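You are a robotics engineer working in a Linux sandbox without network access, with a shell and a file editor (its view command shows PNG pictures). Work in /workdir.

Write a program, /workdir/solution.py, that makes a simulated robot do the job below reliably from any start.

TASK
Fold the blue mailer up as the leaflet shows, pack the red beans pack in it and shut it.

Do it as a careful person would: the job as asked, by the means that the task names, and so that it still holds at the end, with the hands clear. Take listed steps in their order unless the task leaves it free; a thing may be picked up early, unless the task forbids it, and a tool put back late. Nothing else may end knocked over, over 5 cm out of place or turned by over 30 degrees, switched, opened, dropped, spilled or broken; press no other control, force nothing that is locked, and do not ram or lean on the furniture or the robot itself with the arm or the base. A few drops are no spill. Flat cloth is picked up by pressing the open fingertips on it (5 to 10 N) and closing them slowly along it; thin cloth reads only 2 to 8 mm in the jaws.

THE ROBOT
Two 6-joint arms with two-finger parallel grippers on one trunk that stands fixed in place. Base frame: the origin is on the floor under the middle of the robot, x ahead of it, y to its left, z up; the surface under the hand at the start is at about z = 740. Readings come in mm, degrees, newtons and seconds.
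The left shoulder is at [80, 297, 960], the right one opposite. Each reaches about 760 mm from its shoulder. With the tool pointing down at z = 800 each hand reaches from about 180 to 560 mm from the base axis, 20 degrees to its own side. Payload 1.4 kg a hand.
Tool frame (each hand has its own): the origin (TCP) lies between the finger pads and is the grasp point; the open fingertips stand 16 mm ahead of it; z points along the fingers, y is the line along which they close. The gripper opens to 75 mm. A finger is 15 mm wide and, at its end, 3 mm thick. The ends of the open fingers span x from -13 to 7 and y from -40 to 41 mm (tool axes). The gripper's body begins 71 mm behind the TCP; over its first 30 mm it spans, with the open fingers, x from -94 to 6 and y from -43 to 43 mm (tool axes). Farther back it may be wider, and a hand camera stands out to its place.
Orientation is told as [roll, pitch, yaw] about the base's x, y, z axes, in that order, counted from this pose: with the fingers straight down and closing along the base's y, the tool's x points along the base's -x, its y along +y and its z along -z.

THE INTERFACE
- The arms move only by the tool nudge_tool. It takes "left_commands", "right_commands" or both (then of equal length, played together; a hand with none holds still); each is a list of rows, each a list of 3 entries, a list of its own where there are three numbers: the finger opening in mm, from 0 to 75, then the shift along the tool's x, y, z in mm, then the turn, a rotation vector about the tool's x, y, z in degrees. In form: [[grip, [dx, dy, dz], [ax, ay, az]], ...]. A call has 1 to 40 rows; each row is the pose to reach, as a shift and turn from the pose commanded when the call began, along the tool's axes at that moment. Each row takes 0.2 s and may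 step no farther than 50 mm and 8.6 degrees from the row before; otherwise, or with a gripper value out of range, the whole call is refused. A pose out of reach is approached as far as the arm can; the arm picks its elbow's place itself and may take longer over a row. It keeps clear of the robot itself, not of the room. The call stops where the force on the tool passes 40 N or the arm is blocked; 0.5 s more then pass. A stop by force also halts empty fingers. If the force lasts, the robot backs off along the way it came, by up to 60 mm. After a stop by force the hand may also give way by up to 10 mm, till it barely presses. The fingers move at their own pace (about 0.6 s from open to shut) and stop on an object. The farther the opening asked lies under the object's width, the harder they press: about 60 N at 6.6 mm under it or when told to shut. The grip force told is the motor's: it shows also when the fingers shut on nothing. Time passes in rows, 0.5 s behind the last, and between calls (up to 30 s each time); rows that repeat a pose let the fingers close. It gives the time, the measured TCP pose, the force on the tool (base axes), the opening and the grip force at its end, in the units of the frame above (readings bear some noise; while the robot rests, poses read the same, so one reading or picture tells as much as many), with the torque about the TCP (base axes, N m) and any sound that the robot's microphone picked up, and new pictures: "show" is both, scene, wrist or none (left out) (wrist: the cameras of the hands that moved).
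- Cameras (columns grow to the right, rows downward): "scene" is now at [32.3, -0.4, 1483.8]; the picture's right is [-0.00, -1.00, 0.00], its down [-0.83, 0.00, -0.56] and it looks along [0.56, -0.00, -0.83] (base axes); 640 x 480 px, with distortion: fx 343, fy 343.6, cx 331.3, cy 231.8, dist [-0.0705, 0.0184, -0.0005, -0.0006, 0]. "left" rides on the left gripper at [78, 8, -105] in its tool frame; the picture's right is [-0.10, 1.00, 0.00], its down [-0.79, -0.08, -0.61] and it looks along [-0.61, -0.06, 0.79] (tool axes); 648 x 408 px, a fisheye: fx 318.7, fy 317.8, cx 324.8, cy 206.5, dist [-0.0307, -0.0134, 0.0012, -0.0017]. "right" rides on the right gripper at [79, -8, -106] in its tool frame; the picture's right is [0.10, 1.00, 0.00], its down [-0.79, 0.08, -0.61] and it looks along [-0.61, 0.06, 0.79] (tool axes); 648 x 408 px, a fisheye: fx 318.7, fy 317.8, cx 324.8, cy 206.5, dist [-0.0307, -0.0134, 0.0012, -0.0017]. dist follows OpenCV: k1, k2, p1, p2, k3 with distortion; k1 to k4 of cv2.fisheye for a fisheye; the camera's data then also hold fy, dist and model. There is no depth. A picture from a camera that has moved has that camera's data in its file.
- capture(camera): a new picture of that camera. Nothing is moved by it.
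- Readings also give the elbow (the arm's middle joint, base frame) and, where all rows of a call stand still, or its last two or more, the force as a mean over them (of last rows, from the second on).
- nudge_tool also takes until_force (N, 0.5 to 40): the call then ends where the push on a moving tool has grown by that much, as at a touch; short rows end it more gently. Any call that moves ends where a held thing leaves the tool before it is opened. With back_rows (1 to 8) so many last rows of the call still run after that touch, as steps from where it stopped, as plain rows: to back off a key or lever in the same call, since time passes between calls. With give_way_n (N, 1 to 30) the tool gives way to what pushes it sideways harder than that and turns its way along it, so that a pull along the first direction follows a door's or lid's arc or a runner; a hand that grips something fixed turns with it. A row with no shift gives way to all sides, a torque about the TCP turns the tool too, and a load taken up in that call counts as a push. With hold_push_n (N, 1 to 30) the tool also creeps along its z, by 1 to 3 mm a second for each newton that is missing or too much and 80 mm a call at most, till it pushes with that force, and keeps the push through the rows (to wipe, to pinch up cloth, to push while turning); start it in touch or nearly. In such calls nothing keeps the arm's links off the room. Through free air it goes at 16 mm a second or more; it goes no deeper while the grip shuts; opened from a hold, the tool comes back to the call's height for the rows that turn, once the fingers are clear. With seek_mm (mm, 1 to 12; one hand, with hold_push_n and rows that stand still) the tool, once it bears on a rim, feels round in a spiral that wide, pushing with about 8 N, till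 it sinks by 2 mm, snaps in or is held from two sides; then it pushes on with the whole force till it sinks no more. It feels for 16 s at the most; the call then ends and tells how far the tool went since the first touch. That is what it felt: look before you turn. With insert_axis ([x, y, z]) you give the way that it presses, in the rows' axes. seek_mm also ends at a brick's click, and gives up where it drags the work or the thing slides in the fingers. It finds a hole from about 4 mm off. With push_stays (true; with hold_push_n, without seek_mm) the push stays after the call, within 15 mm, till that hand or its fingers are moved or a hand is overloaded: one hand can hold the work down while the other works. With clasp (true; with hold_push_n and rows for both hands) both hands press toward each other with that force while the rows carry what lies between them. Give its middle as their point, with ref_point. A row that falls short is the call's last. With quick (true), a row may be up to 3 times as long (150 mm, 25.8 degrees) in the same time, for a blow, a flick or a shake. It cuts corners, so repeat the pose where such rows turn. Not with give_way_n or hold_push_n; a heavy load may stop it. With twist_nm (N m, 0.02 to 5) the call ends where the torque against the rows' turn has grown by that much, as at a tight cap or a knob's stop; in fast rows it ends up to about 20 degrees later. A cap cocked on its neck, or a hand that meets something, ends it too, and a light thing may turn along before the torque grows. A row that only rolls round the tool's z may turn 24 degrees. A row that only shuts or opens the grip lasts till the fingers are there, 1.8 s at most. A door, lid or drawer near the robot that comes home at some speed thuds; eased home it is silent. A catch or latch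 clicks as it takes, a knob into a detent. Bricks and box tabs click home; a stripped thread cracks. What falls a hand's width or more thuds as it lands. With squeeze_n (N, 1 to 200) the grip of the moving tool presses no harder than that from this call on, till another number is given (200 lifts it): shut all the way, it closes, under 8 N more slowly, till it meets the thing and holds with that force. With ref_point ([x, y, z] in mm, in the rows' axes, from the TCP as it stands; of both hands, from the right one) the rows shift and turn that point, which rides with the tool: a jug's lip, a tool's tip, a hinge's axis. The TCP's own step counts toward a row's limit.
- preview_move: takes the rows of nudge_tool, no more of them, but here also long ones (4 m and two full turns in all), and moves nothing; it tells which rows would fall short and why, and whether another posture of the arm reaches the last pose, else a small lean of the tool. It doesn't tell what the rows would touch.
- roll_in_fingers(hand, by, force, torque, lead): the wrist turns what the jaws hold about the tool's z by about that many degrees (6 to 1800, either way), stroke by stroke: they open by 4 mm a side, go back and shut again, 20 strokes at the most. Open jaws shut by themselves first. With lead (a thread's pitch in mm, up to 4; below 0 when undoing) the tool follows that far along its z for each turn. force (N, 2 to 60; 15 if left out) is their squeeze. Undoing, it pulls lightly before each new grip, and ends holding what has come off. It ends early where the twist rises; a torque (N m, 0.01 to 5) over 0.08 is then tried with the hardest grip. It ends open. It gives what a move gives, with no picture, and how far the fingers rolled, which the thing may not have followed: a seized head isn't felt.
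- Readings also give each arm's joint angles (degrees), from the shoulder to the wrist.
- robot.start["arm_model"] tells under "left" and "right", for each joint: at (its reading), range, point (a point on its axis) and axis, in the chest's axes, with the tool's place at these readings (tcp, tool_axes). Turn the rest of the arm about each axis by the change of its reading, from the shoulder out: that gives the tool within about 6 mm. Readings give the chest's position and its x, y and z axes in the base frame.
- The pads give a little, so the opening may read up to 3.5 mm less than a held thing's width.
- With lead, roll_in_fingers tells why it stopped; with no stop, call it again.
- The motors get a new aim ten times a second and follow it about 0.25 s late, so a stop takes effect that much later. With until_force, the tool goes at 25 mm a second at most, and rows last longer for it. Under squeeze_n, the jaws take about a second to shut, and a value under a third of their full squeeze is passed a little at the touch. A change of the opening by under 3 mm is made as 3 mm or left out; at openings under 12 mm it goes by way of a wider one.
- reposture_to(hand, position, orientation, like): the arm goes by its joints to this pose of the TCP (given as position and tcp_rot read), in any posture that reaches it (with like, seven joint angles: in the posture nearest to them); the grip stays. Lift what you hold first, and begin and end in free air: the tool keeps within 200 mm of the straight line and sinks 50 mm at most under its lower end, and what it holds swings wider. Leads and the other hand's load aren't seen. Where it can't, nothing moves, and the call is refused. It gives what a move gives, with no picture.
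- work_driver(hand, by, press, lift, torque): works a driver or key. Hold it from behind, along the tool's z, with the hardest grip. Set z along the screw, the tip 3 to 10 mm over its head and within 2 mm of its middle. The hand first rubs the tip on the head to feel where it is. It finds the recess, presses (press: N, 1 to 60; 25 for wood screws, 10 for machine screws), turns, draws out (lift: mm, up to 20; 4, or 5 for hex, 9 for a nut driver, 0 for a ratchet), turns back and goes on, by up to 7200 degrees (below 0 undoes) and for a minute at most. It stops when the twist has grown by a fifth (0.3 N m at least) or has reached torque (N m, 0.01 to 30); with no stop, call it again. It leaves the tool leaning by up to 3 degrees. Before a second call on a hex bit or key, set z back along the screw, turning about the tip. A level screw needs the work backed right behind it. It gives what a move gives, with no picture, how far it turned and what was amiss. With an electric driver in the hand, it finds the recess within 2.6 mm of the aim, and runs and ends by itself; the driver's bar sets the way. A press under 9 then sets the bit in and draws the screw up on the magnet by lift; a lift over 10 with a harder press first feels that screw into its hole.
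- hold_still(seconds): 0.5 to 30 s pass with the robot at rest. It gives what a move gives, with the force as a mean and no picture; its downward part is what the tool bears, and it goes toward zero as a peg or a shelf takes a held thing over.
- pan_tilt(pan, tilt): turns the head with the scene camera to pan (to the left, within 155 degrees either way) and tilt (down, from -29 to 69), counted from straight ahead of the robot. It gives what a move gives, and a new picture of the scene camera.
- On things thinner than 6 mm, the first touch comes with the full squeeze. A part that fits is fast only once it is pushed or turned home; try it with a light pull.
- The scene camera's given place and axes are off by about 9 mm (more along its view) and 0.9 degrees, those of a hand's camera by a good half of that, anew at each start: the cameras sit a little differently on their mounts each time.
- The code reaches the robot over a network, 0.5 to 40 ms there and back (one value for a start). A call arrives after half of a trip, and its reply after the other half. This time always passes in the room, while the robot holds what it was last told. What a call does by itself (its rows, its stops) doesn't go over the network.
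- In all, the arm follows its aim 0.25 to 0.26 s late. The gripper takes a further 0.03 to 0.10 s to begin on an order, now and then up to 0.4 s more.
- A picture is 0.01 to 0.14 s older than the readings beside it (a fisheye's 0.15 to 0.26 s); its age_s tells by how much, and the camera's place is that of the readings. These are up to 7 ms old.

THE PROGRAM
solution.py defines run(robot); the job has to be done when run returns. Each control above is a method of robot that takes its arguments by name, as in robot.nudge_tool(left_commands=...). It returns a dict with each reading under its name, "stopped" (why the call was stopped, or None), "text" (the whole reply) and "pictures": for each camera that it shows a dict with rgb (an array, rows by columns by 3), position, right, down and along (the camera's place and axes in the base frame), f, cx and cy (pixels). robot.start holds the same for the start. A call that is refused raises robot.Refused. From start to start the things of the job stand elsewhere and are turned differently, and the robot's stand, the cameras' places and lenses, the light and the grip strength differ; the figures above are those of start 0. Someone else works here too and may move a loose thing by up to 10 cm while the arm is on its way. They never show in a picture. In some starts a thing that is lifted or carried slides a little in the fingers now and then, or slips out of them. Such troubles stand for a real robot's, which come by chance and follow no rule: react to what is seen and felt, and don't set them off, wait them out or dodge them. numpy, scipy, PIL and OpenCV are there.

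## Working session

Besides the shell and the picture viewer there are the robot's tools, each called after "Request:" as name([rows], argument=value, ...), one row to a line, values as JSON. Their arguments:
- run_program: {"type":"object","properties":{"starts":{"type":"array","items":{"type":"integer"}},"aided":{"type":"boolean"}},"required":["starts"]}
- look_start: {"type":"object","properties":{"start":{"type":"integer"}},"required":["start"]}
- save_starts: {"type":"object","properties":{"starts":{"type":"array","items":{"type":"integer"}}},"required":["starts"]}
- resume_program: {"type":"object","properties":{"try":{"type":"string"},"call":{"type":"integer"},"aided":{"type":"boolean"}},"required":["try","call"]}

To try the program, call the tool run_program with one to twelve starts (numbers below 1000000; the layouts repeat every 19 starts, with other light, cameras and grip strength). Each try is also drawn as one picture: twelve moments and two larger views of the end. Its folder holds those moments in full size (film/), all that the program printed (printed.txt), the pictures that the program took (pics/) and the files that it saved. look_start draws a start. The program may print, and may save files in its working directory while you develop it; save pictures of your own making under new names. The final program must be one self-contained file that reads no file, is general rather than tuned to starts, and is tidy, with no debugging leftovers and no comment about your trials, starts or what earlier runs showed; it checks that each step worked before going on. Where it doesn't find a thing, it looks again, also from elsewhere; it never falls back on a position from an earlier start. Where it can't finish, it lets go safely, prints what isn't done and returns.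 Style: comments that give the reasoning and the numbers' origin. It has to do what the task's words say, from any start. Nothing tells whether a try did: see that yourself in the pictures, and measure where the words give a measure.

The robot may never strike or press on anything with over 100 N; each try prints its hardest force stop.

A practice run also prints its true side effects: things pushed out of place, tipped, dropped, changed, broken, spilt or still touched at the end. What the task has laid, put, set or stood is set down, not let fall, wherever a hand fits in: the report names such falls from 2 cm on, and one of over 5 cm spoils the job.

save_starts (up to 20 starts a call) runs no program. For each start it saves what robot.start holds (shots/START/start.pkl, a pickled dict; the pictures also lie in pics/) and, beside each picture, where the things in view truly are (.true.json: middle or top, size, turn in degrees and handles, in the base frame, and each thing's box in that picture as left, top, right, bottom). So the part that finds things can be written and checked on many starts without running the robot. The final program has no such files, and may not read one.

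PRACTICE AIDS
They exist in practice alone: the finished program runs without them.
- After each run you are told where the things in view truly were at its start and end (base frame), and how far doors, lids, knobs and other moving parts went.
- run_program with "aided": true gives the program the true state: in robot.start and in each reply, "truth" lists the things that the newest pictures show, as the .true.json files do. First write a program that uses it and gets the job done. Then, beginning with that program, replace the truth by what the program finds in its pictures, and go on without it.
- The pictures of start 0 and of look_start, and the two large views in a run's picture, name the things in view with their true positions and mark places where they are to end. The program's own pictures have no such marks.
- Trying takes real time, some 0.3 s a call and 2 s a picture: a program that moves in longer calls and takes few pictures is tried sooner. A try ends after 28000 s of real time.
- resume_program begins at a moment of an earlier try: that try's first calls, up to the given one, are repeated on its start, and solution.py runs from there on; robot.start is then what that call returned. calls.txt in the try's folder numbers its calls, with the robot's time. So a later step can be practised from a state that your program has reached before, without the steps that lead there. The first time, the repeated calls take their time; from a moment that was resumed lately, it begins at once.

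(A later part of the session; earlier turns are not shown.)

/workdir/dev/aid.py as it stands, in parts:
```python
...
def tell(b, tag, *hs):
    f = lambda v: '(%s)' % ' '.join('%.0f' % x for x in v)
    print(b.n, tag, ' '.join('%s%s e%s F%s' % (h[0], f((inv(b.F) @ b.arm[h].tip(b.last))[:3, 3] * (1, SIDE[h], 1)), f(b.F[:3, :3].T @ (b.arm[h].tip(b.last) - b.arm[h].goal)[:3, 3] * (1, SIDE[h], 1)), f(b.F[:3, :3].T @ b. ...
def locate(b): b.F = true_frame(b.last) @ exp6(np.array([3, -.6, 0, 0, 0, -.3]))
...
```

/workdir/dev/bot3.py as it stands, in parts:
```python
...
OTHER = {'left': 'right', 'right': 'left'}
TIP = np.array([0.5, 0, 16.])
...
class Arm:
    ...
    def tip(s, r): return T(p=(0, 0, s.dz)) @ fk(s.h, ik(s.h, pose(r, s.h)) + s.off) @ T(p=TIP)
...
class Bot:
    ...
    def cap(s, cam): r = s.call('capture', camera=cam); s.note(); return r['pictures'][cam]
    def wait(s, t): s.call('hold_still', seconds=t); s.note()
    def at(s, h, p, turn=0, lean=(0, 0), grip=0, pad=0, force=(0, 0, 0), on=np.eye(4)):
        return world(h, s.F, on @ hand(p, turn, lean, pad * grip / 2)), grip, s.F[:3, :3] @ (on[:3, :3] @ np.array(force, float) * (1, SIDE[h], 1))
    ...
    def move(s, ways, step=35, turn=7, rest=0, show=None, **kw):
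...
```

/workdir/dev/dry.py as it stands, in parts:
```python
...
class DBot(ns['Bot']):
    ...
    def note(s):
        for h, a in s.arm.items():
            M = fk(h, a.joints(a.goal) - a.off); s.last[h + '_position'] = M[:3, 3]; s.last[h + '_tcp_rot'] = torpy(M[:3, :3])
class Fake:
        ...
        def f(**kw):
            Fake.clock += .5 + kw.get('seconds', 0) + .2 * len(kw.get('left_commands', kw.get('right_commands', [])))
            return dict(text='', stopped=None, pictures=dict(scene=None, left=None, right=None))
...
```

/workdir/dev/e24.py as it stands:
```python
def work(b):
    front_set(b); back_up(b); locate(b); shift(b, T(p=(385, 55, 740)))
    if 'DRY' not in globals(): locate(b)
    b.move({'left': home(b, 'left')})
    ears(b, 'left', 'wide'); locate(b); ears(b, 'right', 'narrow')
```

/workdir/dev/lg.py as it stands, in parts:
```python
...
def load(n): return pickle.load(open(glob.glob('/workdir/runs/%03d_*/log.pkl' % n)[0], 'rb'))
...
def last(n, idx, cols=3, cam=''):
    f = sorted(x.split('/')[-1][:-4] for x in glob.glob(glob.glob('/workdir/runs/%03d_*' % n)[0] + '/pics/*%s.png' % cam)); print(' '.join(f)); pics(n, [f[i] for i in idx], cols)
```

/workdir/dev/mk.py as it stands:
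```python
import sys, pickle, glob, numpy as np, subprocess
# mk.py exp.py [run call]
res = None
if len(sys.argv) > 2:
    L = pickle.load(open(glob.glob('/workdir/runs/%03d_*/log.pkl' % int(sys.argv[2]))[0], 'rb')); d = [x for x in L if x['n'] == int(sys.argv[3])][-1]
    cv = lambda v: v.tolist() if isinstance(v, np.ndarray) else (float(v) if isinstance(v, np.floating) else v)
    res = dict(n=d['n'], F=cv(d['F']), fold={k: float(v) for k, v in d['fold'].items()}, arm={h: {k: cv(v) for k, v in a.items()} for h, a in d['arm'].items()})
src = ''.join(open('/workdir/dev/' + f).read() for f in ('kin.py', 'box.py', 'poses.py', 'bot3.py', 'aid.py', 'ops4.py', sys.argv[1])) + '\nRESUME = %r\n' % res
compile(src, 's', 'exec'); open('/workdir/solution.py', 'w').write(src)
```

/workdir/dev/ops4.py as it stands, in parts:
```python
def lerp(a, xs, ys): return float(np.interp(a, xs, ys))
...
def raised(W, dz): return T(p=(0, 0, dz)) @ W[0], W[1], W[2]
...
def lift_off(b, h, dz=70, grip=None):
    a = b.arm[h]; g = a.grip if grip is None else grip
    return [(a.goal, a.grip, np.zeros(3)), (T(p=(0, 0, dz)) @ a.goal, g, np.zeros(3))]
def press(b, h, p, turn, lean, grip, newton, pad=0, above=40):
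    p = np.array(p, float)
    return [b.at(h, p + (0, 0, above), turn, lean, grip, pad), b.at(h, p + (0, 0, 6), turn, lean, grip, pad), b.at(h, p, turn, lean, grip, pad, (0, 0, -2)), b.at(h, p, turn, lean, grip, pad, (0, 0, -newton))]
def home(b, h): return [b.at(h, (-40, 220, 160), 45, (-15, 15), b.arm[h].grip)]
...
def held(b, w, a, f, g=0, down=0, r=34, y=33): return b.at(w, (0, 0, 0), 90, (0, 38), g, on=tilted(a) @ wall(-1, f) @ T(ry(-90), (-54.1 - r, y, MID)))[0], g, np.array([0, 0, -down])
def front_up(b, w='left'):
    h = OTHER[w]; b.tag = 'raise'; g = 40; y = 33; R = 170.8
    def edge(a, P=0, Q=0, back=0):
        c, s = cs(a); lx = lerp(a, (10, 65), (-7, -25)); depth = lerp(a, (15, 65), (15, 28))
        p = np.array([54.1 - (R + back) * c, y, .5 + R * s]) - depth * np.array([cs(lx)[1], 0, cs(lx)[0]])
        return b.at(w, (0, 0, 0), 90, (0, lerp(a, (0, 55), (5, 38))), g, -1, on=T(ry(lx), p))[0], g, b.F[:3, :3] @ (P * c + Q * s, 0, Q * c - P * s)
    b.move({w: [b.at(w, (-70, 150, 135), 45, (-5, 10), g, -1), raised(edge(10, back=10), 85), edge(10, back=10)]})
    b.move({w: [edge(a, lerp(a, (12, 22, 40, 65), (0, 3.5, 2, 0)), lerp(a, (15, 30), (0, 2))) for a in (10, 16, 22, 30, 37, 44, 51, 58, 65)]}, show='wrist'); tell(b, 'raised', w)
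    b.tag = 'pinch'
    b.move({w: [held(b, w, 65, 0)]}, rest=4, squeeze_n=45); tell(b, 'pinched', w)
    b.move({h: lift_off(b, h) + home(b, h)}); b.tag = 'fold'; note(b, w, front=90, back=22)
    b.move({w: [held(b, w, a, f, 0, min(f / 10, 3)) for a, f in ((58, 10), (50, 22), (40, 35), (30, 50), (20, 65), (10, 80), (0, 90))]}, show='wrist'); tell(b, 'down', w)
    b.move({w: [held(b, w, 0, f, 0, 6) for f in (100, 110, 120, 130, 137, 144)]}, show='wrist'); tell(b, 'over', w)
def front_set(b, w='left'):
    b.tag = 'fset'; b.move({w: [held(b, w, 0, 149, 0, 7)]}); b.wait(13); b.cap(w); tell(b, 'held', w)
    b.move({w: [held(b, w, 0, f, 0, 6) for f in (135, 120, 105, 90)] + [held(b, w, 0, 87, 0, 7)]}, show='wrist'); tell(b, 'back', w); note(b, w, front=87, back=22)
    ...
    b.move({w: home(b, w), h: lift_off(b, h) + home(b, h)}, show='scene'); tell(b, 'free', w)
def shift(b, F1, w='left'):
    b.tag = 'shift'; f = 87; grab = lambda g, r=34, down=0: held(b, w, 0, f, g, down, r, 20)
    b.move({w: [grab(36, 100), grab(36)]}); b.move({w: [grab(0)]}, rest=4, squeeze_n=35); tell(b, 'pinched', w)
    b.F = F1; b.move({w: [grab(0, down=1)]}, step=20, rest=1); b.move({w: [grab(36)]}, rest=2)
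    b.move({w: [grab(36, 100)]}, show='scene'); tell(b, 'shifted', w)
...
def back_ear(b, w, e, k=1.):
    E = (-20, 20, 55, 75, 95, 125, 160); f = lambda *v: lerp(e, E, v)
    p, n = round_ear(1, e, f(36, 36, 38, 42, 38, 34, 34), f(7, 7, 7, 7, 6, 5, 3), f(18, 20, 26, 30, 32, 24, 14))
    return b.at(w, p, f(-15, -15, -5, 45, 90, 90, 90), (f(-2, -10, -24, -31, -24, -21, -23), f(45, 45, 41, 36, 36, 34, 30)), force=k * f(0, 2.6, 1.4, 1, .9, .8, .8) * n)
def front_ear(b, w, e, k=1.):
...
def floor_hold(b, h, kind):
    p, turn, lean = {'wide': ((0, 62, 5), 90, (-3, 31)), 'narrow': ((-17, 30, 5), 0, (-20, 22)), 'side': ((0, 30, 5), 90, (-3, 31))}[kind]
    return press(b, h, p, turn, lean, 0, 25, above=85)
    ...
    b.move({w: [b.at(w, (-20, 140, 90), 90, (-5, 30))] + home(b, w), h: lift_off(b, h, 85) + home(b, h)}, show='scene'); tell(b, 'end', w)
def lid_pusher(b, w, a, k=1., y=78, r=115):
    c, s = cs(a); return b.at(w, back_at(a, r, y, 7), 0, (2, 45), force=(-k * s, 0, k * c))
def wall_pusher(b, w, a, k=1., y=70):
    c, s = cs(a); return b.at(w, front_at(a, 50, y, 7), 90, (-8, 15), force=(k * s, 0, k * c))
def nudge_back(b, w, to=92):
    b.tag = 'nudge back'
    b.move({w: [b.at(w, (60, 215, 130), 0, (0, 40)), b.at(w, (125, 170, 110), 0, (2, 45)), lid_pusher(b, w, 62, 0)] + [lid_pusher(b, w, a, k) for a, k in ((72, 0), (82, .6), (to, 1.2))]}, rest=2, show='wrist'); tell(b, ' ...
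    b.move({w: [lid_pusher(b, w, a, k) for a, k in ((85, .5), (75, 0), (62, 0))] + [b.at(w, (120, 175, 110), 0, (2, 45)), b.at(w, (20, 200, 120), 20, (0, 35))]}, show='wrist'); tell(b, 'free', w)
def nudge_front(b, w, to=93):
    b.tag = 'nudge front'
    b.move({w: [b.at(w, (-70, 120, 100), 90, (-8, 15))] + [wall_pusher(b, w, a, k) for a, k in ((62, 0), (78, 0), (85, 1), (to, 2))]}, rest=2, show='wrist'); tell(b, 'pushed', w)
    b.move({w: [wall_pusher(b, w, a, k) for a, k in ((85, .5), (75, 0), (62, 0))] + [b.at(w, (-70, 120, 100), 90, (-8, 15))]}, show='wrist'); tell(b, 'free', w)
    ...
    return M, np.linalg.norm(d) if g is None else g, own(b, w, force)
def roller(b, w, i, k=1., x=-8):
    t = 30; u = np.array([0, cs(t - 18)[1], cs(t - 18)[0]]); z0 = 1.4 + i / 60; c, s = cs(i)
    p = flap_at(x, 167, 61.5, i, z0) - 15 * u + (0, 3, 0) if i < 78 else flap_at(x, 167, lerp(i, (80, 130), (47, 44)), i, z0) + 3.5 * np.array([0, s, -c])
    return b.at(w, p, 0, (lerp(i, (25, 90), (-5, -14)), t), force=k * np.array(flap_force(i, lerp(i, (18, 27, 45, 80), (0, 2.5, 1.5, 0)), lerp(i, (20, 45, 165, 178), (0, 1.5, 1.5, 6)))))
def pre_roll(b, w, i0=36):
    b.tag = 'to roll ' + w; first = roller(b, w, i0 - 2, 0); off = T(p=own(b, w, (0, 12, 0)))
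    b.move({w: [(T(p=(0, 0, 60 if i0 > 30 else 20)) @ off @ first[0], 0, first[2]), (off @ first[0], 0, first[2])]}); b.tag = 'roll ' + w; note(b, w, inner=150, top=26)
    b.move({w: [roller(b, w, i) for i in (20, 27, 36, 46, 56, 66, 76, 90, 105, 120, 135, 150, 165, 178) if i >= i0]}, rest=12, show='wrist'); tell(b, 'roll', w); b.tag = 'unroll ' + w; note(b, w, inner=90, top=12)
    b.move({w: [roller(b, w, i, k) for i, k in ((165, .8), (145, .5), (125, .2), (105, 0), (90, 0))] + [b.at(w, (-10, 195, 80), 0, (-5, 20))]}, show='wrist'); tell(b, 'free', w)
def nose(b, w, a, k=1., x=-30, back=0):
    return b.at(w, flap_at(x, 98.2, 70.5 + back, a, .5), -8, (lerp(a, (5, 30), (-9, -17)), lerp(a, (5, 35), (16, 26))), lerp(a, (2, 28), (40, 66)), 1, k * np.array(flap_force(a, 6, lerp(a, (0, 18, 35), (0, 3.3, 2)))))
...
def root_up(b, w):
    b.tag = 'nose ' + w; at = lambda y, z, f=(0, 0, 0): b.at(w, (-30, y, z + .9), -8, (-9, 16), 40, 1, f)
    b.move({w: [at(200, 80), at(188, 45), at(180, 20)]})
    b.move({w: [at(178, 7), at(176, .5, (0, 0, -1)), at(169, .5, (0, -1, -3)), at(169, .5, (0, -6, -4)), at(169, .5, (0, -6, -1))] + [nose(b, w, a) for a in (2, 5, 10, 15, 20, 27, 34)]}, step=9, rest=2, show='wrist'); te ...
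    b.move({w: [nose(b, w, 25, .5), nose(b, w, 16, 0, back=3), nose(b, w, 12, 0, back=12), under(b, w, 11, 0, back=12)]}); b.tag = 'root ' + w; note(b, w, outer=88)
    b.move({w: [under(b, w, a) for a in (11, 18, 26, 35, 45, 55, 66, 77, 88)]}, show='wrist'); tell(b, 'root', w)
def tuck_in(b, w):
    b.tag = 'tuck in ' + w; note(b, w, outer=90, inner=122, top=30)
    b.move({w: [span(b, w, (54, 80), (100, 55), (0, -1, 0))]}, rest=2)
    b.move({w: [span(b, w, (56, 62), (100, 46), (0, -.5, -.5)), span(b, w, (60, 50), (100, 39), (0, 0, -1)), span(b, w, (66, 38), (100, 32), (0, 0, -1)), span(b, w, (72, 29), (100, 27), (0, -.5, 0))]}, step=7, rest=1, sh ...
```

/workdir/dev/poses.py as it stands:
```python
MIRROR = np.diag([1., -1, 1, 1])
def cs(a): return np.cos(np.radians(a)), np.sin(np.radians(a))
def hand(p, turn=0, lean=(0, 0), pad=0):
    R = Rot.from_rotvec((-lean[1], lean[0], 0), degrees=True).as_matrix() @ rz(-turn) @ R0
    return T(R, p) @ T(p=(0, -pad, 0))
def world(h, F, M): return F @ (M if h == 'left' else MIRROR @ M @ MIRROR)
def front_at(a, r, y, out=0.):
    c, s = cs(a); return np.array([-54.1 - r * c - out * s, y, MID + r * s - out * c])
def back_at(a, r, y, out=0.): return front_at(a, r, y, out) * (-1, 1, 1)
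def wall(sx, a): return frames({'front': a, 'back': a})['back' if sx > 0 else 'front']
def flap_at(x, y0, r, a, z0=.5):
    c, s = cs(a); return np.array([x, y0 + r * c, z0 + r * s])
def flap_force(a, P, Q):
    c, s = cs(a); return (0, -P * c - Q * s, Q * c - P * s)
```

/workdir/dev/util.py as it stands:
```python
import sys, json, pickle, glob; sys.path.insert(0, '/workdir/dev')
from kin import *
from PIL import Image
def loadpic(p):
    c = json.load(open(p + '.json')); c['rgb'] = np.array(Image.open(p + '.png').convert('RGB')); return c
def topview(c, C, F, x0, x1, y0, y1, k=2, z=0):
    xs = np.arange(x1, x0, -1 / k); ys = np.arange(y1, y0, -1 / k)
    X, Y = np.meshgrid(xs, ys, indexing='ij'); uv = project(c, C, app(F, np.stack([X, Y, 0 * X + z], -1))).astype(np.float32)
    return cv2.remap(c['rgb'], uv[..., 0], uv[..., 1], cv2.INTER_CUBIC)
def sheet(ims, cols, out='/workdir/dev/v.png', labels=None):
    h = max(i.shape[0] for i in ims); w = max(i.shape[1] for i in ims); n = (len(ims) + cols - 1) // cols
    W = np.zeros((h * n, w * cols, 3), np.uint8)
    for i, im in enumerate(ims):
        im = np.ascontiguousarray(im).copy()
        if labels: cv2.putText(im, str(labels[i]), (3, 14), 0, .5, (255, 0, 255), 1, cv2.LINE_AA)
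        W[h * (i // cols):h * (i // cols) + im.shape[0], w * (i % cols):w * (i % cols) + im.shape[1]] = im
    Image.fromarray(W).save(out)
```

```bash
cd /workdir/dev && python3 - <<'EOF'
s=open('ops4.py').read()
a=s.index('def front_set'); e=s.index('def shift')
s=s[:a]+'''def settle(b, w, most, tol=1.5, tries=4):
    for _ in range(tries):
        a = b.arm[w]; f = np.linalg.norm(a.force); n = a.force / f; lag = (a.goal - a.tip(b.last))[:3, 3] @ n
        if abs(lag) < tol: return
        b.move({w: [(a.goal, a.grip, n * np.clip(f + .4 * lag, .3, most))]}, rest=1); print('  lag %.1f f %.1f' % (lag, f))
def back_pusher(b, w, a, k=1.):
    r = lerp(a, (95, 125, 145), (190, 130, 84)); c, s = cs(a); f = k * lerp(a, (22, 35, 100, 130, 150), (0, 1.2, 1.2, 2, 3.5))
    return b.at(w, back_at(a, r, 55, lerp(a, (40, 90, 130), (20, 10, 4))), 0, (lerp(a, (60, 120), (-25, 0)), lerp(a, (80, 130), (62, 45))), force=(-f * s, 0, f * c))
def front_pusher(b, w, a, k=1., y=45):
    c, s = cs(a); f = k * lerp(a, (65, 95, 135, 150), (0, 3, 3.5, 5.5))
    return b.at(w, front_at(a, 50, y, lerp(a, (60, 90, 150), (9, 4, 2.5))), 90, (-14, 12), force=(f * s, 0, f * c))
def back_up(b, w='right', f=75):
    h = OTHER[w]; b.tag = 'under'; p = np.array([232, 55, 40]); note(b, w, front=f, back=22)
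    b.move({h: [held(b, h, 0, a, 0, 6) for a in (130, 115, 100, 87, f)]})
    b.move({w: [b.at(w, p + (-20, 130, 70), 0, (-25, 50)), b.at(w, p + (0, 60, 0), 0, (-25, 62)), b.at(w, p, 0, (-25, 62)), back_pusher(b, w, 24)]}, show='scene'); tell(b, 'under', w); b.tag = 'swap'
    b.move({h: [held(b, h, 0, f, 0, 0), held(b, h, 0, f, 36)]}, rest=2)
    b.move({h: [held(b, h, 0, f, 36, r=90), b.at(h, (-30, 130, 100), 45, (0, 30), 10)]}, show='scene'); locate(b)
    b.move({h: press(b, h, (15, 152, 5), 0, (0, 30), 0, 25, above=70)}, show='scene'); tell(b, 'side', h); b.tag = 'over'; note(b, w, back=0)
    for A in (range(25, 66, 10), range(75, 116, 10), (125, 135, 143, 150)):
        b.move({w: [back_pusher(b, w, a) for a in A]}, show='scene'); tell(b, 'over', w, h)
    settle(b, w, 8); b.wait(11); b.cap('scene'); tell(b, 'held', w)
    b.move({w: [back_pusher(b, w, a, lerp(a, (90, 150), (0, 1))) for a in range(140, 69, -11)] + [b.at(w, (110, 170, 190), 0, (-20, 55))]}, show='scene'); tell(b, 'free', w); note(b, w, back=87); b.tag = 'to front'
    b.move({w: [b.at(w, (-20, 215, 170), 45, (-10, 25)), b.at(w, (-85, 110, 120), 90, (-14, 12)), raised(front_pusher(b, w, 55), 45), front_pusher(b, w, 55)]}); b.tag = 'fover'; note(b, w, front=150)
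    b.move({w: [front_pusher(b, w, a) for a in (68, 80, 92, 104, 116, 128, 138, 148)]}, show='scene'); tell(b, 'fover', w, h)
    settle(b, w, 10); b.wait(11); b.cap('scene'); tell(b, 'held', w)
    b.move({w: [front_pusher(b, w, a, lerp(a, (90, 150), (0, 1))) for a in range(135, 69, -13)] + [raised(front_pusher(b, w, 70, 0), 45)]}, show='scene'); tell(b, 'free', w); note(b, w, front=87); b.tag = 'away'
    b.move({w: [b.at(w, (-70, 130, 130), 70, (-14, 12))] + home(b, w), h: lift_off(b, h) + home(b, h)}, show='scene'); tell(b, 'free', w)
'''+s[e:]
s=s.replace("{'wide': ((0, 62, 5), 90, (-3, 31)), 'narrow': ((-17, 30, 5), 0, (-20, 22)), 'side': ((0, 30, 5), 90, (-3, 31))}","{'wide': ((0, 62, 5), 90, (-6, 31)), 'narrow': ((-23, 48, 5), 0, (-16, 6)), 'side': ((0, 30, 5), 90, (-6, 31))}")
s=s.replace("for f in (100, 110, 120, 130, 137, 144)]","for f in (100, 110, 120, 130)]")
s=s.replace("f(-15, -15, -5, 45, 90, 90, 90), (f(-2, -10, -24, -31, -24, -21, -23), f(45, 45, 41, 36, 36, 34, 30))","f(-15, -15, -5, 45, 90, 90, 90), (f(-2, -12, -27, -33, -24, -21, -23), f(45, 45, 43, 38, 36, 34, 31))")
open('ops4.py','w').write(s)
EOF
sed -i 's/front_set(b); //' e24.py; python3 mk.py e24.py 38 26 && python3 dry.py
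```

```text
real 0
sim time 135
under l n11 J17: fing/front -6@9, tip/front -3@9
under r n15 J36: tip/tuck -4@14, fing/tuck -4@14, fing/lid -1@13
swap l n29 J17: fing/front -1@0, tip/front -1@0, tip/outerL 1@22
over r n34 J37: 
to front r n20 J40: 
fover r n16 J58: tip/front 1@7
away r n19 J47: 
away l n19 J41: tip/outerL 1@0
shift l n23 J29: fing/front -1@9, tip/front -1@9
hold left r n20 J50: plate/fearR 4@13, plate/front 4@13
hold left l n20 J32: 
bear40 left l n5 J43: tip/bearL -1@4, fing/bearL 3@4
bear95 left l n18 J28: base/wingL -3@4, tip/bearL -2@17
bear160 left l n4 J34: tip/bearL -0@3, plate/wingL 3@3, fing/bearL 4@3, base/other 21@3, plate/other 22@3
out left l n5 J30: plate/fearL 2@3
to front left l n7 J21: 
fear45 left l n6 J23: tip/fearL 0@5, fing/front 4@0, fing/fearL 5@0
fear90 left l n3 J37: tip/fearL 0@2
fear162 left l n5 J46: fing/fearL 0@4, tip/fearL 0@4, base/front 3@4, base/fearL 4@4, fing/front 4@4
out2 left l n4 J42: 
away left l n21 J41: 
away left r n21 J47: plate/fearR 4@0, plate/front 4@0
hold right l n20 J47: base/lid 4@13, base/wingL 5@11
hold right r n20 J43: 
bear40 right r n5 J46: tip/bearR -1@4, fing/bearR 3@4
bear95 right r n18 J36: base/wingR -3@4, tip/bearR -2@17
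bear160 right r n4 J45: tip/bearR -0@3, plate/wingR 3@3, fing/bearR 4@3, base/other 19@3, plate/other 20@3
out right r n5 J41: plate/fearR 2@3
to front right r n7 J38: 
fear45 right r n6 J35: tip/fearR 0@5, fing/front 4@0, fing/fearR 5@0
fear90 right r n3 J42: tip/fearR 0@2
fear162 right r n5 J54: fing/fearR 0@4, tip/fearR 0@4, base/front 3@4, base/fearR 4@4, fing/front 4@4
out2 right r n4 J47: 
away right r n21 J47: 
away right l n21 J43: base/lid 4@0, base/wingL 5@0
```

Request:
resume_program(try="038_start18", call=26, aided=true)

```text
start 18: the program ran to its end; ended at 198 s after 55 calls; force stops 0; side effects: none; picture: runs/054_start18/film.png
truly, at the start (base frame, mm): blue mailer middle [321.0, 96.0, 741.0], turned -74.0 degrees; red beans pack middle [412.0, -306.0, 758.0], turned -111.0 degrees; blue mailer inside top [325.0, 97.0, 743.0], turned -74.0 degrees; carrying knob middle [332.0, -491.0, 755.0], turned -90.0 degrees; blue mailer left outer wall middle [287.0, 221.0, 741.0], turned to -0.0 degrees (shut 90.0, open 0.0); toothpick cup middle [352.0, -571.0, 774.0], turned -90.0 degrees; blue mailer front wall middle [239.0, 73.0, 741.0], turned to 0.0 degrees (shut 90.0, open 0.0); blue mailer left front ear middle [209.0, 188.0, 741.0], turned to -0.0 degrees (shut 90.0, open 0.0); blue mailer back wall middle [404.0, 119.0, 741.0], turned to -0.0 degrees (shut 90.0, open 0.0); blue mailer left back ear middle [371.0, 233.0, 741.0], turned to 0.0 degrees (shut 90.0, open 0.0); blue mailer left wall top middle [277.0, 255.0, 741.0], turned to 0.0 degrees (shut 90.0, open 0.0); cayenne shaker middle [422.0, -501.0, 774.0], turned -90.0 degrees; blue mailer left inner wall middle [268.0, 288.0, 741.0], turned to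 0.0 degrees (shut 90.0, open 0.0); blue mailer right outer wall middle [356.0, -29.0, 741.0], turned to -0.0 degrees (shut 90.0, open 0.0); blue mailer lid middle [485.0, 141.0, 741.0], turned to -0.0 degrees (shut 90.0, open 0.0); blue mailer left lid wing middle [455.0, 247.0, 741.0], turned to 0.0 degrees (shut 90.0, open 0.0)
truly, at the end (base frame, mm): blue mailer middle [372.0, 55.0, 741.0], turned -89.0 degrees; red beans pack middle [412.0, -306.0, 758.0], turned -111.0 degrees; blue mailer inside top [376.0, 55.0, 743.0], turned -89.0 degrees; blue mailer left inner wall middle [368.0, 247.0, 762.0], turned to 35.1 degrees (shut 90.0, open 0.0); blue mailer left lid wing middle [446.0, 167.0, 855.0], turned to 0.1 degrees (shut 90.0, open 0.0); blue mailer right lid wing middle [451.0, -54.0, 855.0], turned to 0.1 degrees (shut 90.0, open 0.0); blue mailer right inner wall middle [376.0, -144.0, 742.0], turned to -0.0 degrees (shut 90.0, open 0.0); blue mailer left wall top middle [368.0, 220.0, 742.0], turned to 4.1 degrees (shut 90.0, open 0.0); blue mailer right wall top middle [375.0, -110.0, 742.0], turned to 0.1 degrees (shut 90.0, open 0.0); blue mailer right front ear middle [338.0, -42.0, 775.0], turned to 86.7 degrees (shut 90.0, open 0.0); blue mailer left front ear middle [334.0, 149.0, 775.0], turned to 89.8 degrees (shut 90.0, open 0.0); blue mailer left outer wall middle [369.0, 185.0, 742.0], turned to 0.0 degrees (shut 90.0, open 0.0); blue mailer right outer wall middle [374.0, -75.0, 742.0], turned to 0.0 degrees (shut 90.0, open 0.0); blue mailer left back ear middle [406.0, 150.0, 776.0], turned to 90.5 degrees (shut 90.0, open 0.0); blue mailer right back ear middle [410.0, -39.0, 776.0], turned to 91.0 degrees (shut 90.0, open 0.0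); blue mailer lid middle [448.0, 57.0, 855.0], turned to 0.2 degrees (shut 90.0, open 0.0)
truly, parts that move: blue mailer left outer wall turns from 90 (shut) to 0 (open) degrees: -0 at the start, -0.1 to 12.1 on the way, 0 at the end; blue mailer front wall turns from 90 (shut) to 0 (open) degrees: 0 at the start, 0 to 144.3 on the way, 80.5 at the end; blue mailer left front ear turns from 90 (shut) to 0 (open) degrees: -0 at the start, -17.5 to 155.5 on the way, 89.8 at the end; blue mailer back wall turns from 90 (shut) to 0 (open) degrees: -0 at the start, -0 to 148.5 on the way, 78.5 at the end; blue mailer left back ear turns from 90 (shut) to 0 (open) degrees: 0 at the start, -29 to 159.3 on the way, 90.5 at the end; blue mailer left wall top turns from 90 (shut) to 0 (open) degrees: 0 at the start, 0 to 16.7 on the way, 4.1 at the end; blue mailer left inner wall turns from 90 (shut) to 0 (open) degrees: 0 at the start, 0 to 68.2 on the way, 35.1 at the end; blue mailer right outer wall turns from 90 (shut) to 0 (open) degrees: -0 at the start, -0 to 5.2 on the way, 0 at the end
28 under r(234 56 53) e(-2 1 -7) F(-1 0 -2) | M(337 65 741)2 t0 bw=22 fw=76 liw=35 lwt=4 
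31 side l(12 156 -1) e(-3 4 -6) F(2 0 25) | M(337 65 742)2 t0 fw=66 
32 over r(144 56 161) e(-4 1 -7) F(7 -2 -2) l(12 156 -1) e(-3 4 -6) F(1 0 24) | M(337 65 746)2 t3 bw=60 low=2 l=8 
33 over r(-9 56 139) e(-5 1 -1) F(3 1 0) l(12 156 -1) e(-3 4 -6) F(1 -2 26) | M(337 65 742)2 t0 bw=112 lbe=-1 low=0 
34 over r(-14 50 55) e(3 -5 9) F(2 0 6) l(12 155 -1) e(-3 3 -6) F(-3 -0 25) | M(337 65 741)2 t0 bw=140 lbe=-6 l=12 rbe=-5 
  lag 8.9 f 3.5
  lag 3.7 f 7.1
38 held r(-25 55 43) e(-8 -0 -4) F(2 -2 5) | bw=148 lbe=-29 l=13 rbe=-29 
39 free r(107 170 187) e(-3 0 -3) F(0 -1 -2) | M(337 65 742)2 t0 bw=88 lbe=-13 l=2 rbe=-13 
41 fover r(-22 48 32) e(-9 3 2) F(-7 2 9) l(12 155 -1) e(-3 3 -6) F(-1 -0 25) | M(338 65 741)3 t0 fw=138 lfe=-4 rfe=-3 
  lag 6.6 f 5.2
  lag 5.1 f 7.9
  lag 4.0 f 9.9
  lag 3.5 f 10.0
47 held r(-19 48 29) e(-6 3 -1) F(-6 2 10) | M(339 65 741)3 t0 fw=144 lfe=-18 rfe=-18 
48 free r(-78 44 89) e(-0 -1 -2) F(-1 1 -1) | M(339 65 742)3 t0 fw=86 lfe=-6 rfe=-6 
49 free r(-42 222 161) e(-2 2 1) F(1 -1 -0) | 
51 pinched l(-59 22 33) e(-3 2 -2) F(1 0 0) | M(335 65 742)4 t0 bw=86 fw=88 
54 shifted l(-57 17 102) e(2 -3 0) F(-1 1 -3) | M(372 55 741)1 t0 bw=83 fw=86 l=0 
56 held r(-13 71 -4) e(-13 9 -9) F(0 0 25) l(73 126 19) e(0 -1 1) F(-1 1 2) | lbe=-10 
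57 bear l(31 125 23) e(-5 -2 -1) F(3 2 0) | bw=86 lbe=47 
58 bear l(17 98 33) e(1 0 1) F(-1 1 -0) | lbe=96 
59 bear l(40 65 16) e(1 1 2) F(-3 2 2) | bw=78 lbe=158 
61 free l(20 129 28) e(2 -1 3) F(-1 -0 -2) | lbe=91 
63 fear l(-41 132 24) e(-9 1 -5) F(-2 -0 2) | fw=90 lfe=29 
64 fear l(-25 105 34) e(-6 2 -4) F(-3 1 -0) | fw=89 lfe=82 
65 fear l(-40 68 14) e(-2 -0 -0) F(-1 0 2) | fw=82 lfe=155 
67 free l(-20 111 15) e(-0 2 -1) F(3 -1 -2) | lfe=90 
68 end l(-41 220 160) e(-1 -0 0) F(-1 -1 -2) | 
69 held l(-32 54 -1) e(-9 6 -6) F(-0 1 26) r(74 128 18) e(1 1 -0) F(1 0 0) | rbe=-8 
70 bear r(31 126 22) e(-4 -1 -2) F(4 1 -3) | bw=84 rbe=44 
71 bear r(16 96 33) e(0 -1 1) F(-1 3 -0) | rbe=96 
72 bear r(40 66 13) e(0 2 -1) F(-3 4 1) | bw=78 rbe=159 
74 free r(19 128 26) e(1 -2 1) F(1 -0 -4) | rbe=91 
76 fear r(-39 132 24) e(-8 2 -5) F(-6 2 -0) | fw=88 rfe=31 
77 fear r(-22 107 35) e(-3 4 -3) F(-3 3 0) | rfe=80 
78 fear r(-38 67 15) e(0 -1 1) F(1 1 2) | fw=83 rfe=150 
80 free r(-22 109 14) e(-2 -0 -2) F(1 -0 -2) | fw=80 rfe=87 
81 end r(-41 220 160) e(-1 0 -0) F(-1 0 -1) | 
real 321
```

```bash
cd /workdir/dev
cat >> ops4.py <<'EOF'
def lock(b, w, forces=(6, 14, 22, 28)):
    R = lambda x, z, lx, g=12, f=0, y=94.8: b.at(w, (x, y, z), 0, (lx, 0), g, 0, (.1 * f, 0, -f))
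    b.tag = 'lean ' + w
    b.move({w: [R(-12, 31, -24, 30, y=86), R(-3, 33, -32, 30, y=86), R(10, 32, -38, 30, y=86), R(22, 28, -41, 30, y=86)]}, rest=1, show='both'); tell(b, 'leaned', w); note(b, w, inner=100, top=80)
    b.move({w: [R(22, 24, -41, 22, y=90), R(22, 21, -41, 12)]}, rest=3, squeeze_n=10, show='wrist'); tell(b, 'light', w); print(b.last[w + '_opening'], b.last[w + '_finger_force'])
    b.tag = 'press ' + w; b.arm[w].point = np.array([6, 0, -64.])
    for f in forces:
        b.move({w: [R(22, lerp(f, (0, 14), (18, 11)), -41, 12, f)]}, rest=2, show='wrist'); tell(b, 'press %d' % f, w); print(b.last[w + '_opening'], b.last[w + '_finger_force'])
    b.move({w: [R(22, 11, -41, 8, f)]}, rest=4, show='both'); tell(b, 'close', w); print(b.last[w + '_opening'], b.last[w + '_finger_force'])
    b.move({w: [R(22, 14, -41, 12, 0), R(22, 16, -41, 26, 0), R(20, 30, -41, 30)]}, show='both'); tell(b, 'free', w); b.arm[w].point = TIP
EOF
cat > e25.py <<'EOF'
def work(b):
    w, h = 'left', 'right'; locate(b); b.tag = 'hold'
    b.move({h: floor_hold(b, h, 'side')})
    nudge_back(b, w); nudge_front(b, w); b.move({w: [b.at(w, (-40, 200, 110), 30, (-8, 25))]})
    pre_roll(b, w); root_up(b, w); tuck_in(b, w); lock(b, w)
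EOF
python3 mk.py e25.py 54 81 && python3 dry.py
```

```text
75.0 0.1
75.0 0.1
75.0 0.1
75.0 0.1
75.0 0.1
75.0 0.1
real 0
sim time 55
hold r n17 J51: plate/front 3@10
nudge back l n28 J12: fing/wingL -8@17, base/wingL -6@17, tip/wingL -4@17, tip/lid -4@17, fing/lid 1@17
nudge front l n32 J32: base/other -4@15, tip/front -3@16, fing/other 5@16, plate/other 6@13, tip/other 19@16
to roll left l n7 J46: 
roll left l n13 J43: plate/wingL -6@12, tip/innerL -1@12, base/wingL 2@10, tip/outerL 3@12
unroll left l n8 J43: fing/innerL -8@1, plate/wingL -5@0, base/innerL -5@0, tip/innerL -4@3, base/wingL 2@1
nose left l n21 J37: fing/innerL -4@7, tip/innerL -2@19, base/wingL -2@14, tip/topL -1@12, plate/wingL -0@13, base/innerL 0@7, tip/fearL 3@19
back left l n7 J35: fing/innerL -7@2, tip/innerL -1@4, base/wingL 1@1, tip/topL 1@1, plate/wingL 4@1
root left l n9 J34: tip/outerL -1@8, tip/innerL 1@2, tip/topL 1@2, tip/fearL 4@8, base/wingL 5@8, tip/other 16@8, fing/other 16@8
tuck in left l n9 J39: tip/innerL -1@8, tip/outerL -0@0, fing/outerL 2@8, tip/fearL 3@1, fing/topL 3@8, tip/topL 3@8, base/lid 4@8
lean left l n7 J34: tip/innerL -1@4, base/outerL 1@6, base/topL 1@6, fing/outerL 1@6, fing/topL 1@6, tip/outerL 1@6, tip/topL 1@6
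press left l n21 J34: base/outerL -1@10, base/topL -1@10, fing/outerL -1@10, fing/topL -1@10, tip/outerL -1@10, base/innerL -1@10, fing/innerL -1@10
```

```bash
cd /workdir/dev && python3 - <<'EOF'
s=open('ops4.py').read()
s=s.replace("def wall_pusher(b, w, a, k=1., y=70):\n    c, s = cs(a); return b.at(w, front_at(a, 50, y, 7), 90, (-8, 15)","def wall_pusher(b, w, a, k=1., y=80):\n    c, s = cs(a); return b.at(w, front_at(a, 50, y, 5), 90, (-8, 30)")
s=s.replace("b.at(w, (-70, 120, 100), 90, (-8, 15))","b.at(w, (-75, 120, 100), 90, (-8, 28))")
s=s.replace("def roller(b, w, i, k=1., x=-8):","def roller(b, w, i, k=1., x=-16):").replace("(lerp(i, (25, 90), (-5, -14)), t)","(lerp(i, (25, 90), (-5, -17)), t)")
s=s.replace("def nose(b, w, a, k=1., x=-30, back=0):","def nose(b, w, a, k=1., x=-34, back=0):").replace("b.at(w, (-30, y, z + .9)","b.at(w, (-34, y, z + .9)")
s=s.replace("def lid_pusher(b, w, a, k=1., y=78, r=115):\n    c, s = cs(a); return b.at(w, back_at(a, r, y, 7), 0, (2, 45)","def lid_pusher(b, w, a, k=1., y=78, r=115):\n    c, s = cs(a); return b.at(w, back_at(a, r, y, 7), 0, (6, 45)")
open('ops4.py','w').write(s)
EOF
cat > e25.py <<'EOF'
def work(b):
    w, h = 'left', 'right'; locate(b); b.tag = 'hold'; note(b, w, front=82, back=80)
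    b.move({h: floor_hold(b, h, 'side')})
    pre_roll(b, w); b.move({w: [b.at(w, (-10, 210, 110), 0, (-5, 25))]}); note(b, w, front=86, back=87)
    nudge_back(b, w); nudge_front(b, w); b.move({w: [b.at(w, (-40, 200, 110), 30, (-8, 25))]})
    root_up(b, w); tuck_in(b, w); lock(b, w)
EOF
python3 mk.py e25.py 54 81 && python3 dry.py | grep -E "nudge|roll|nose"
```

```text
to roll left l n10 J43: 
roll left l n13 J37: tip/innerL -1@12, tip/outerL 3@12
unroll left l n10 J37: fing/innerL -8@1, base/innerL -5@0, tip/innerL -4@3
nudge back l n22 J12: fing/wingL -8@11, base/wingL -7@11, tip/lid -4@11, tip/wingL -4@11, fing/lid 1@11
nudge front l n30 J27: tip/front -2@15, tip/fearL 1@14, fing/front 4@15
nose left l n25 J36: fing/innerL -4@11, tip/innerL -2@23, tip/topL -1@16, base/innerL 0@11, base/wingL 1@17, plate/wingL 2@17, tip/fearL 2@23
```

Request:
resume_program(try="054_start18", call=81, aided=true)

```text
start 18: the program ran to its end; ended at 257 s after 25 calls; force stops 0; side effects: kit box is still touched; picture: runs/055_start18/film.png
truly, at the start (base frame, mm): blue mailer middle [321.0, 96.0, 741.0], turned -74.0 degrees; red beans pack middle [412.0, -306.0, 758.0], turned -111.0 degrees; blue mailer inside top [325.0, 97.0, 743.0], turned -74.0 degrees; carrying knob middle [332.0, -491.0, 755.0], turned -90.0 degrees; blue mailer left outer wall middle [287.0, 221.0, 741.0], turned to -0.0 degrees (shut 90.0, open 0.0); toothpick cup middle [352.0, -571.0, 774.0], turned -90.0 degrees; blue mailer front wall middle [239.0, 73.0, 741.0], turned to 0.0 degrees (shut 90.0, open 0.0); blue mailer left front ear middle [209.0, 188.0, 741.0], turned to -0.0 degrees (shut 90.0, open 0.0); blue mailer back wall middle [404.0, 119.0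, 741.0], turned to -0.0 degrees (shut 90.0, open 0.0); blue mailer left back ear middle [371.0, 233.0, 741.0], turned to 0.0 degrees (shut 90.0, open 0.0); blue mailer left wall top middle [277.0, 255.0, 741.0], turned to 0.0 degrees (shut 90.0, open 0.0); cayenne shaker middle [422.0, -501.0, 774.0], turned -90.0 degrees; blue mailer left inner wall middle [268.0, 288.0, 741.0], turned to 0.0 degrees (shut 90.0, open 0.0); blue mailer right outer wall middle [356.0, -29.0, 741.0], turned to -0.0 degrees (shut 90.0, open 0.0); blue mailer lid middle [485.0, 141.0, 741.0], turned to -0.0 degrees (shut 90.0, open 0.0); blue mailer left lid wing middle [455.0, 247.0, 741.0], turned to 0.0 degrees (shut 90.0, open 0.0)
truly, at the end (base frame, mm): blue mailer middle [372.0, 55.0, 741.0], turned -89.0 degrees; red beans pack middle [412.0, -306.0, 758.0], turned -111.0 degrees; blue mailer inside top [376.0, 55.0, 743.0], turned -89.0 degrees; blue mailer left inner wall middle [371.0, 146.0, 775.0], turned to 98.5 degrees (shut 90.0, open 0.0); blue mailer left outer wall middle [371.0, 153.0, 773.0], turned to 89.6 degrees (shut 90.0, open 0.0); blue mailer left back ear middle [402.0, 151.0, 773.0], turned to 89.5 degrees (shut 90.0, open 0.0); blue mailer left wall top middle [371.0, 150.0, 805.0], turned to 80.8 degrees (shut 90.0, open 0.0); blue mailer left front ear middle [339.0, 149.0, 773.0], turned to 89.5 degrees (shut 90.0, open 0.0); blue mailer right front ear middle [342.0, -42.0, 773.0], turned to 86.7 degrees (shut 90.0, open 0.0); blue mailer right back ear middle [405.0, -39.0, 773.0], turned to 91.0 degrees (shut 90.0, open 0.0); blue mailer front wall middle [317.0, 54.0, 773.0], turned to 87.6 degrees (shut 90.0, open 0.0); blue mailer back wall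 middle [428.0, 56.0, 773.0], turned to 87.6 degrees (shut 90.0, open 0.0); blue mailer right outer wall middle [374.0, -75.0, 742.0], turned to 0.0 degrees (shut 90.0, open 0.0); blue mailer left lid wing middle [430.0, 166.0, 857.0], turned to 0.1 degrees (shut 90.0, open 0.0); blue mailer right wall top middle [375.0, -110.0, 742.0], turned to 0.1 degrees (shut 90.0, open 0.0); blue mailer lid middle [432.0, 56.0, 857.0], turned to -0.9 degrees (shut 90.0, open 0.0)
truly, parts that move: blue mailer left outer wall turns from 90 (shut) to 0 (open) degrees: -0 at the start, -0.1 to 90.4 on the way, 89.6 at the end; blue mailer front wall turns from 90 (shut) to 0 (open) degrees: 0 at the start, 0 to 144.3 on the way, 87.6 at the end; blue mailer left front ear turns from 90 (shut) to 0 (open) degrees: -0 at the start, -17.5 to 155.5 on the way, 89.5 at the end; blue mailer back wall turns from 90 (shut) to 0 (open) degrees: -0 at the start, -0 to 148.5 on the way, 87.6 at the end; blue mailer left back ear turns from 90 (shut) to 0 (open) degrees: 0 at the start, -29 to 159.3 on the way, 89.5 at the end; blue mailer left wall top turns from 90 (shut) to 0 (open) degrees: 0 at the start, 0 to 80.8 on the way, 80.8 at the end; blue mailer left inner wall turns from 90 (shut) to 0 (open) degrees: 0 at the start, 0 to 154.2 on the way, 98.5 at the end; blue mailer right outer wall turns from 90 (shut) to 0 (open) degrees: -0 at the start, -0 to 0.2 on the way, 0 at the end
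84 roll l(-19 130 6) e(-3 7 -3) F(-1 3 10) | M(372 55 741)1 t0 bw=78 fw=80 lbe=90 lfe=90 liw=154 lwt=26 rbe=91 rfe=87 
85 free l(-10 195 78) e(-0 0 -2) F(-3 -0 0) | liw=87 lwt=11 
87 pushed l(62 78 115) e(5 -0 -2) F(6 1 0) | bw=90 l=-3 tf=-3 
88 free l(20 201 119) e(-0 1 -1) F(6 1 -1) | bw=88 l=-1 
89 pushed l(-54 81 50) e(2 1 -2) F(-4 0 -1) | fw=92 
90 free l(-75 121 98) e(-0 1 -2) F(0 0 -2) | fw=86 
93 lifted l(-36 128 53) e(-4 1 -2) F(1 5 -0) | low=31 lwt=12 
95 root l(-17 70 70) e(-1 2 -0) F(-3 3 1) | low=87 lwt=11 
97 in l(-16 87 29) e(0 1 1) F(-0 1 1) | lbe=90 liw=134 low=90 lwt=18 
98 leaned l(12 89 22) e(-10 3 -6) F(-3 1 6) | liw=136 lwt=20 
99 light l(15 94 18) e(-7 -0 -3) F(-3 -0 4) | liw=129 lwt=39 
18.1 6.9
100 press 6 l(16 97 12) e(-6 2 -3) F(-3 1 8) | liw=124 lwt=50 
13.1 5.5
101 press left stopped in row 3 (left hand): the held thing left the tool; 
102 press 14 l(15 98 10) e(-7 3 -1) F(-6 -1 22) | liw=119 lwt=58 
11.6 0.2
103 press 22 l(13 100 6) e(-9 5 -5) F(-6 -0 27) | liw=108 lwt=70 
11.6 0.0
104 press 28 l(12 101 4) e(-10 6 -7) F(-5 0 30) | 
11.6 0.0
105 close l(11 102 4) e(-11 7 -7) F(-6 -2 30) | bw=87 liw=104 lwt=76 
9.1 7.2
106 free l(16 97 27) e(-4 2 -3) F(-0 0 -2) | fw=88 liw=98 lwt=81 
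real 160
```

```bash
cd /workdir/dev && python3 -c "
from lg import *
L=load(55)
base=set(L[0])
for d in L[-9:]:
    print(d['n'],d['tag'],{k:d[k] for k in d if k not in base}, [ (t['name'][-14:],t['now']) for t in d.get('truth',[]) if 'left' in t['name'] and ('top' in t['name'] or 'inner' in t['name']) and 'now' in t])
print(sorted(base))
last(55,[-5,-4,-3,-2,-1],3)
"
```

```text
98 lean left {'left_mean force': [0.35, 0.97, 1.96], 'right_mean force': [-1.05, -0.89, 27.07]} [('eft inner wall', 136.3), (' left wall top', 20.0)]
99 lean left {'left_mean force': [-3.4, -0.35, 5.37], 'right_mean force': [-1.09, -0.92, 27.32]} [('eft inner wall', 128.9), (' left wall top', 39.2)]
100 press left {'left_mean force': [-3.1, 0.43, 9.81], 'right_mean force': [-0.88, -0.94, 27.11]} [('eft inner wall', 124.4), (' left wall top', 50.2)]
101 press left {'left_mean force': [-3.1, 0.43, 9.81], 'right_mean force': [-0.88, -0.94, 27.11], 'stopped in row 3 (left hand)': 'the held thing left the tool; the commanded pose is now the measured one'} [('eft inner wall', 120.9), (' left wall top', 55.7)]
102 press left {'left_mean force': [-5.8, -0.74, 22.18], 'right_mean force': [-1.57, -1.5, 26.91], 'stopped in row 3 (left hand)': 'the held thing left the tool; the commanded pose is now the measured one'} [('eft inner wall', 118.6), (' left wall top', 58.4)]
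103 press left {'left_mean force': [-5.9, -0.74, 27.31], 'right_mean force': [-1.09, -1.58, 27.33], 'stopped in row 3 (left hand)': 'the held thing left the tool; the commanded pose is now the measured one'} [('eft inner wall', 108.2), (' left wall top', 69.6)]
104 press left {'left_mean force': [-5.29, 0.31, 31.3], 'right_mean force': [-1.3, -1.87, 27.58], 'stopped in row 3 (left hand)': 'the held thing left the tool; the commanded pose is now the measured one'} [('eft inner wall', 108.1), (' left wall top', 69.7)]
105 press left {'left_mean force': [-5.4, -0.27, 31.56], 'right_mean force': [-1.55, -1.51, 27.74], 'stopped in row 3 (left hand)': 'the held thing left the tool; the commanded pose is now the measured one'} [('eft inner wall', 104.4), (' left wall top', 75.9)]
106 press left {'left_mean force': [-5.4, -0.27, 31.56], 'right_mean force': [-1.55, -1.51, 27.74], 'stopped in row 3 (left hand)': 'the held thing left the tool; the commanded pose is now the measured one', 'heard': 'click, click'} [('eft inner wall', 98.5), (' left wall top', 80.8)]
['F', 'arm', 'arm_model', 'chest axes', 'chest position', 'clock', 'fold', 'head pan, tilt', "left joints allow a turn about the tool's z of", 'left_elbow', 'left_finger_force', 'left_ft_force', 'left_ft_torque', 'left_joint angles', 'left_opening', 'left_position', 'left_tcp_rot', 'n', 'pictures', "right joints allow a turn about the tool's z of", 'right_elbow', 'right_finger_force', 'right_ft_force', 'right_ft_torque', 'right_joint angles', 'right_opening', 'right_position', 'right_tcp_rot', 'stopped', 'tag', 'truth']
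107_scene 110_left 112_left 114_left 115_left 116_left 118_left 121_left 124_left 126_left 127_left 127_scene 128_left 129_left 130_left 131_left 131_right 132_left 133_left 134_left 134_scene 135_left 135_scene
```

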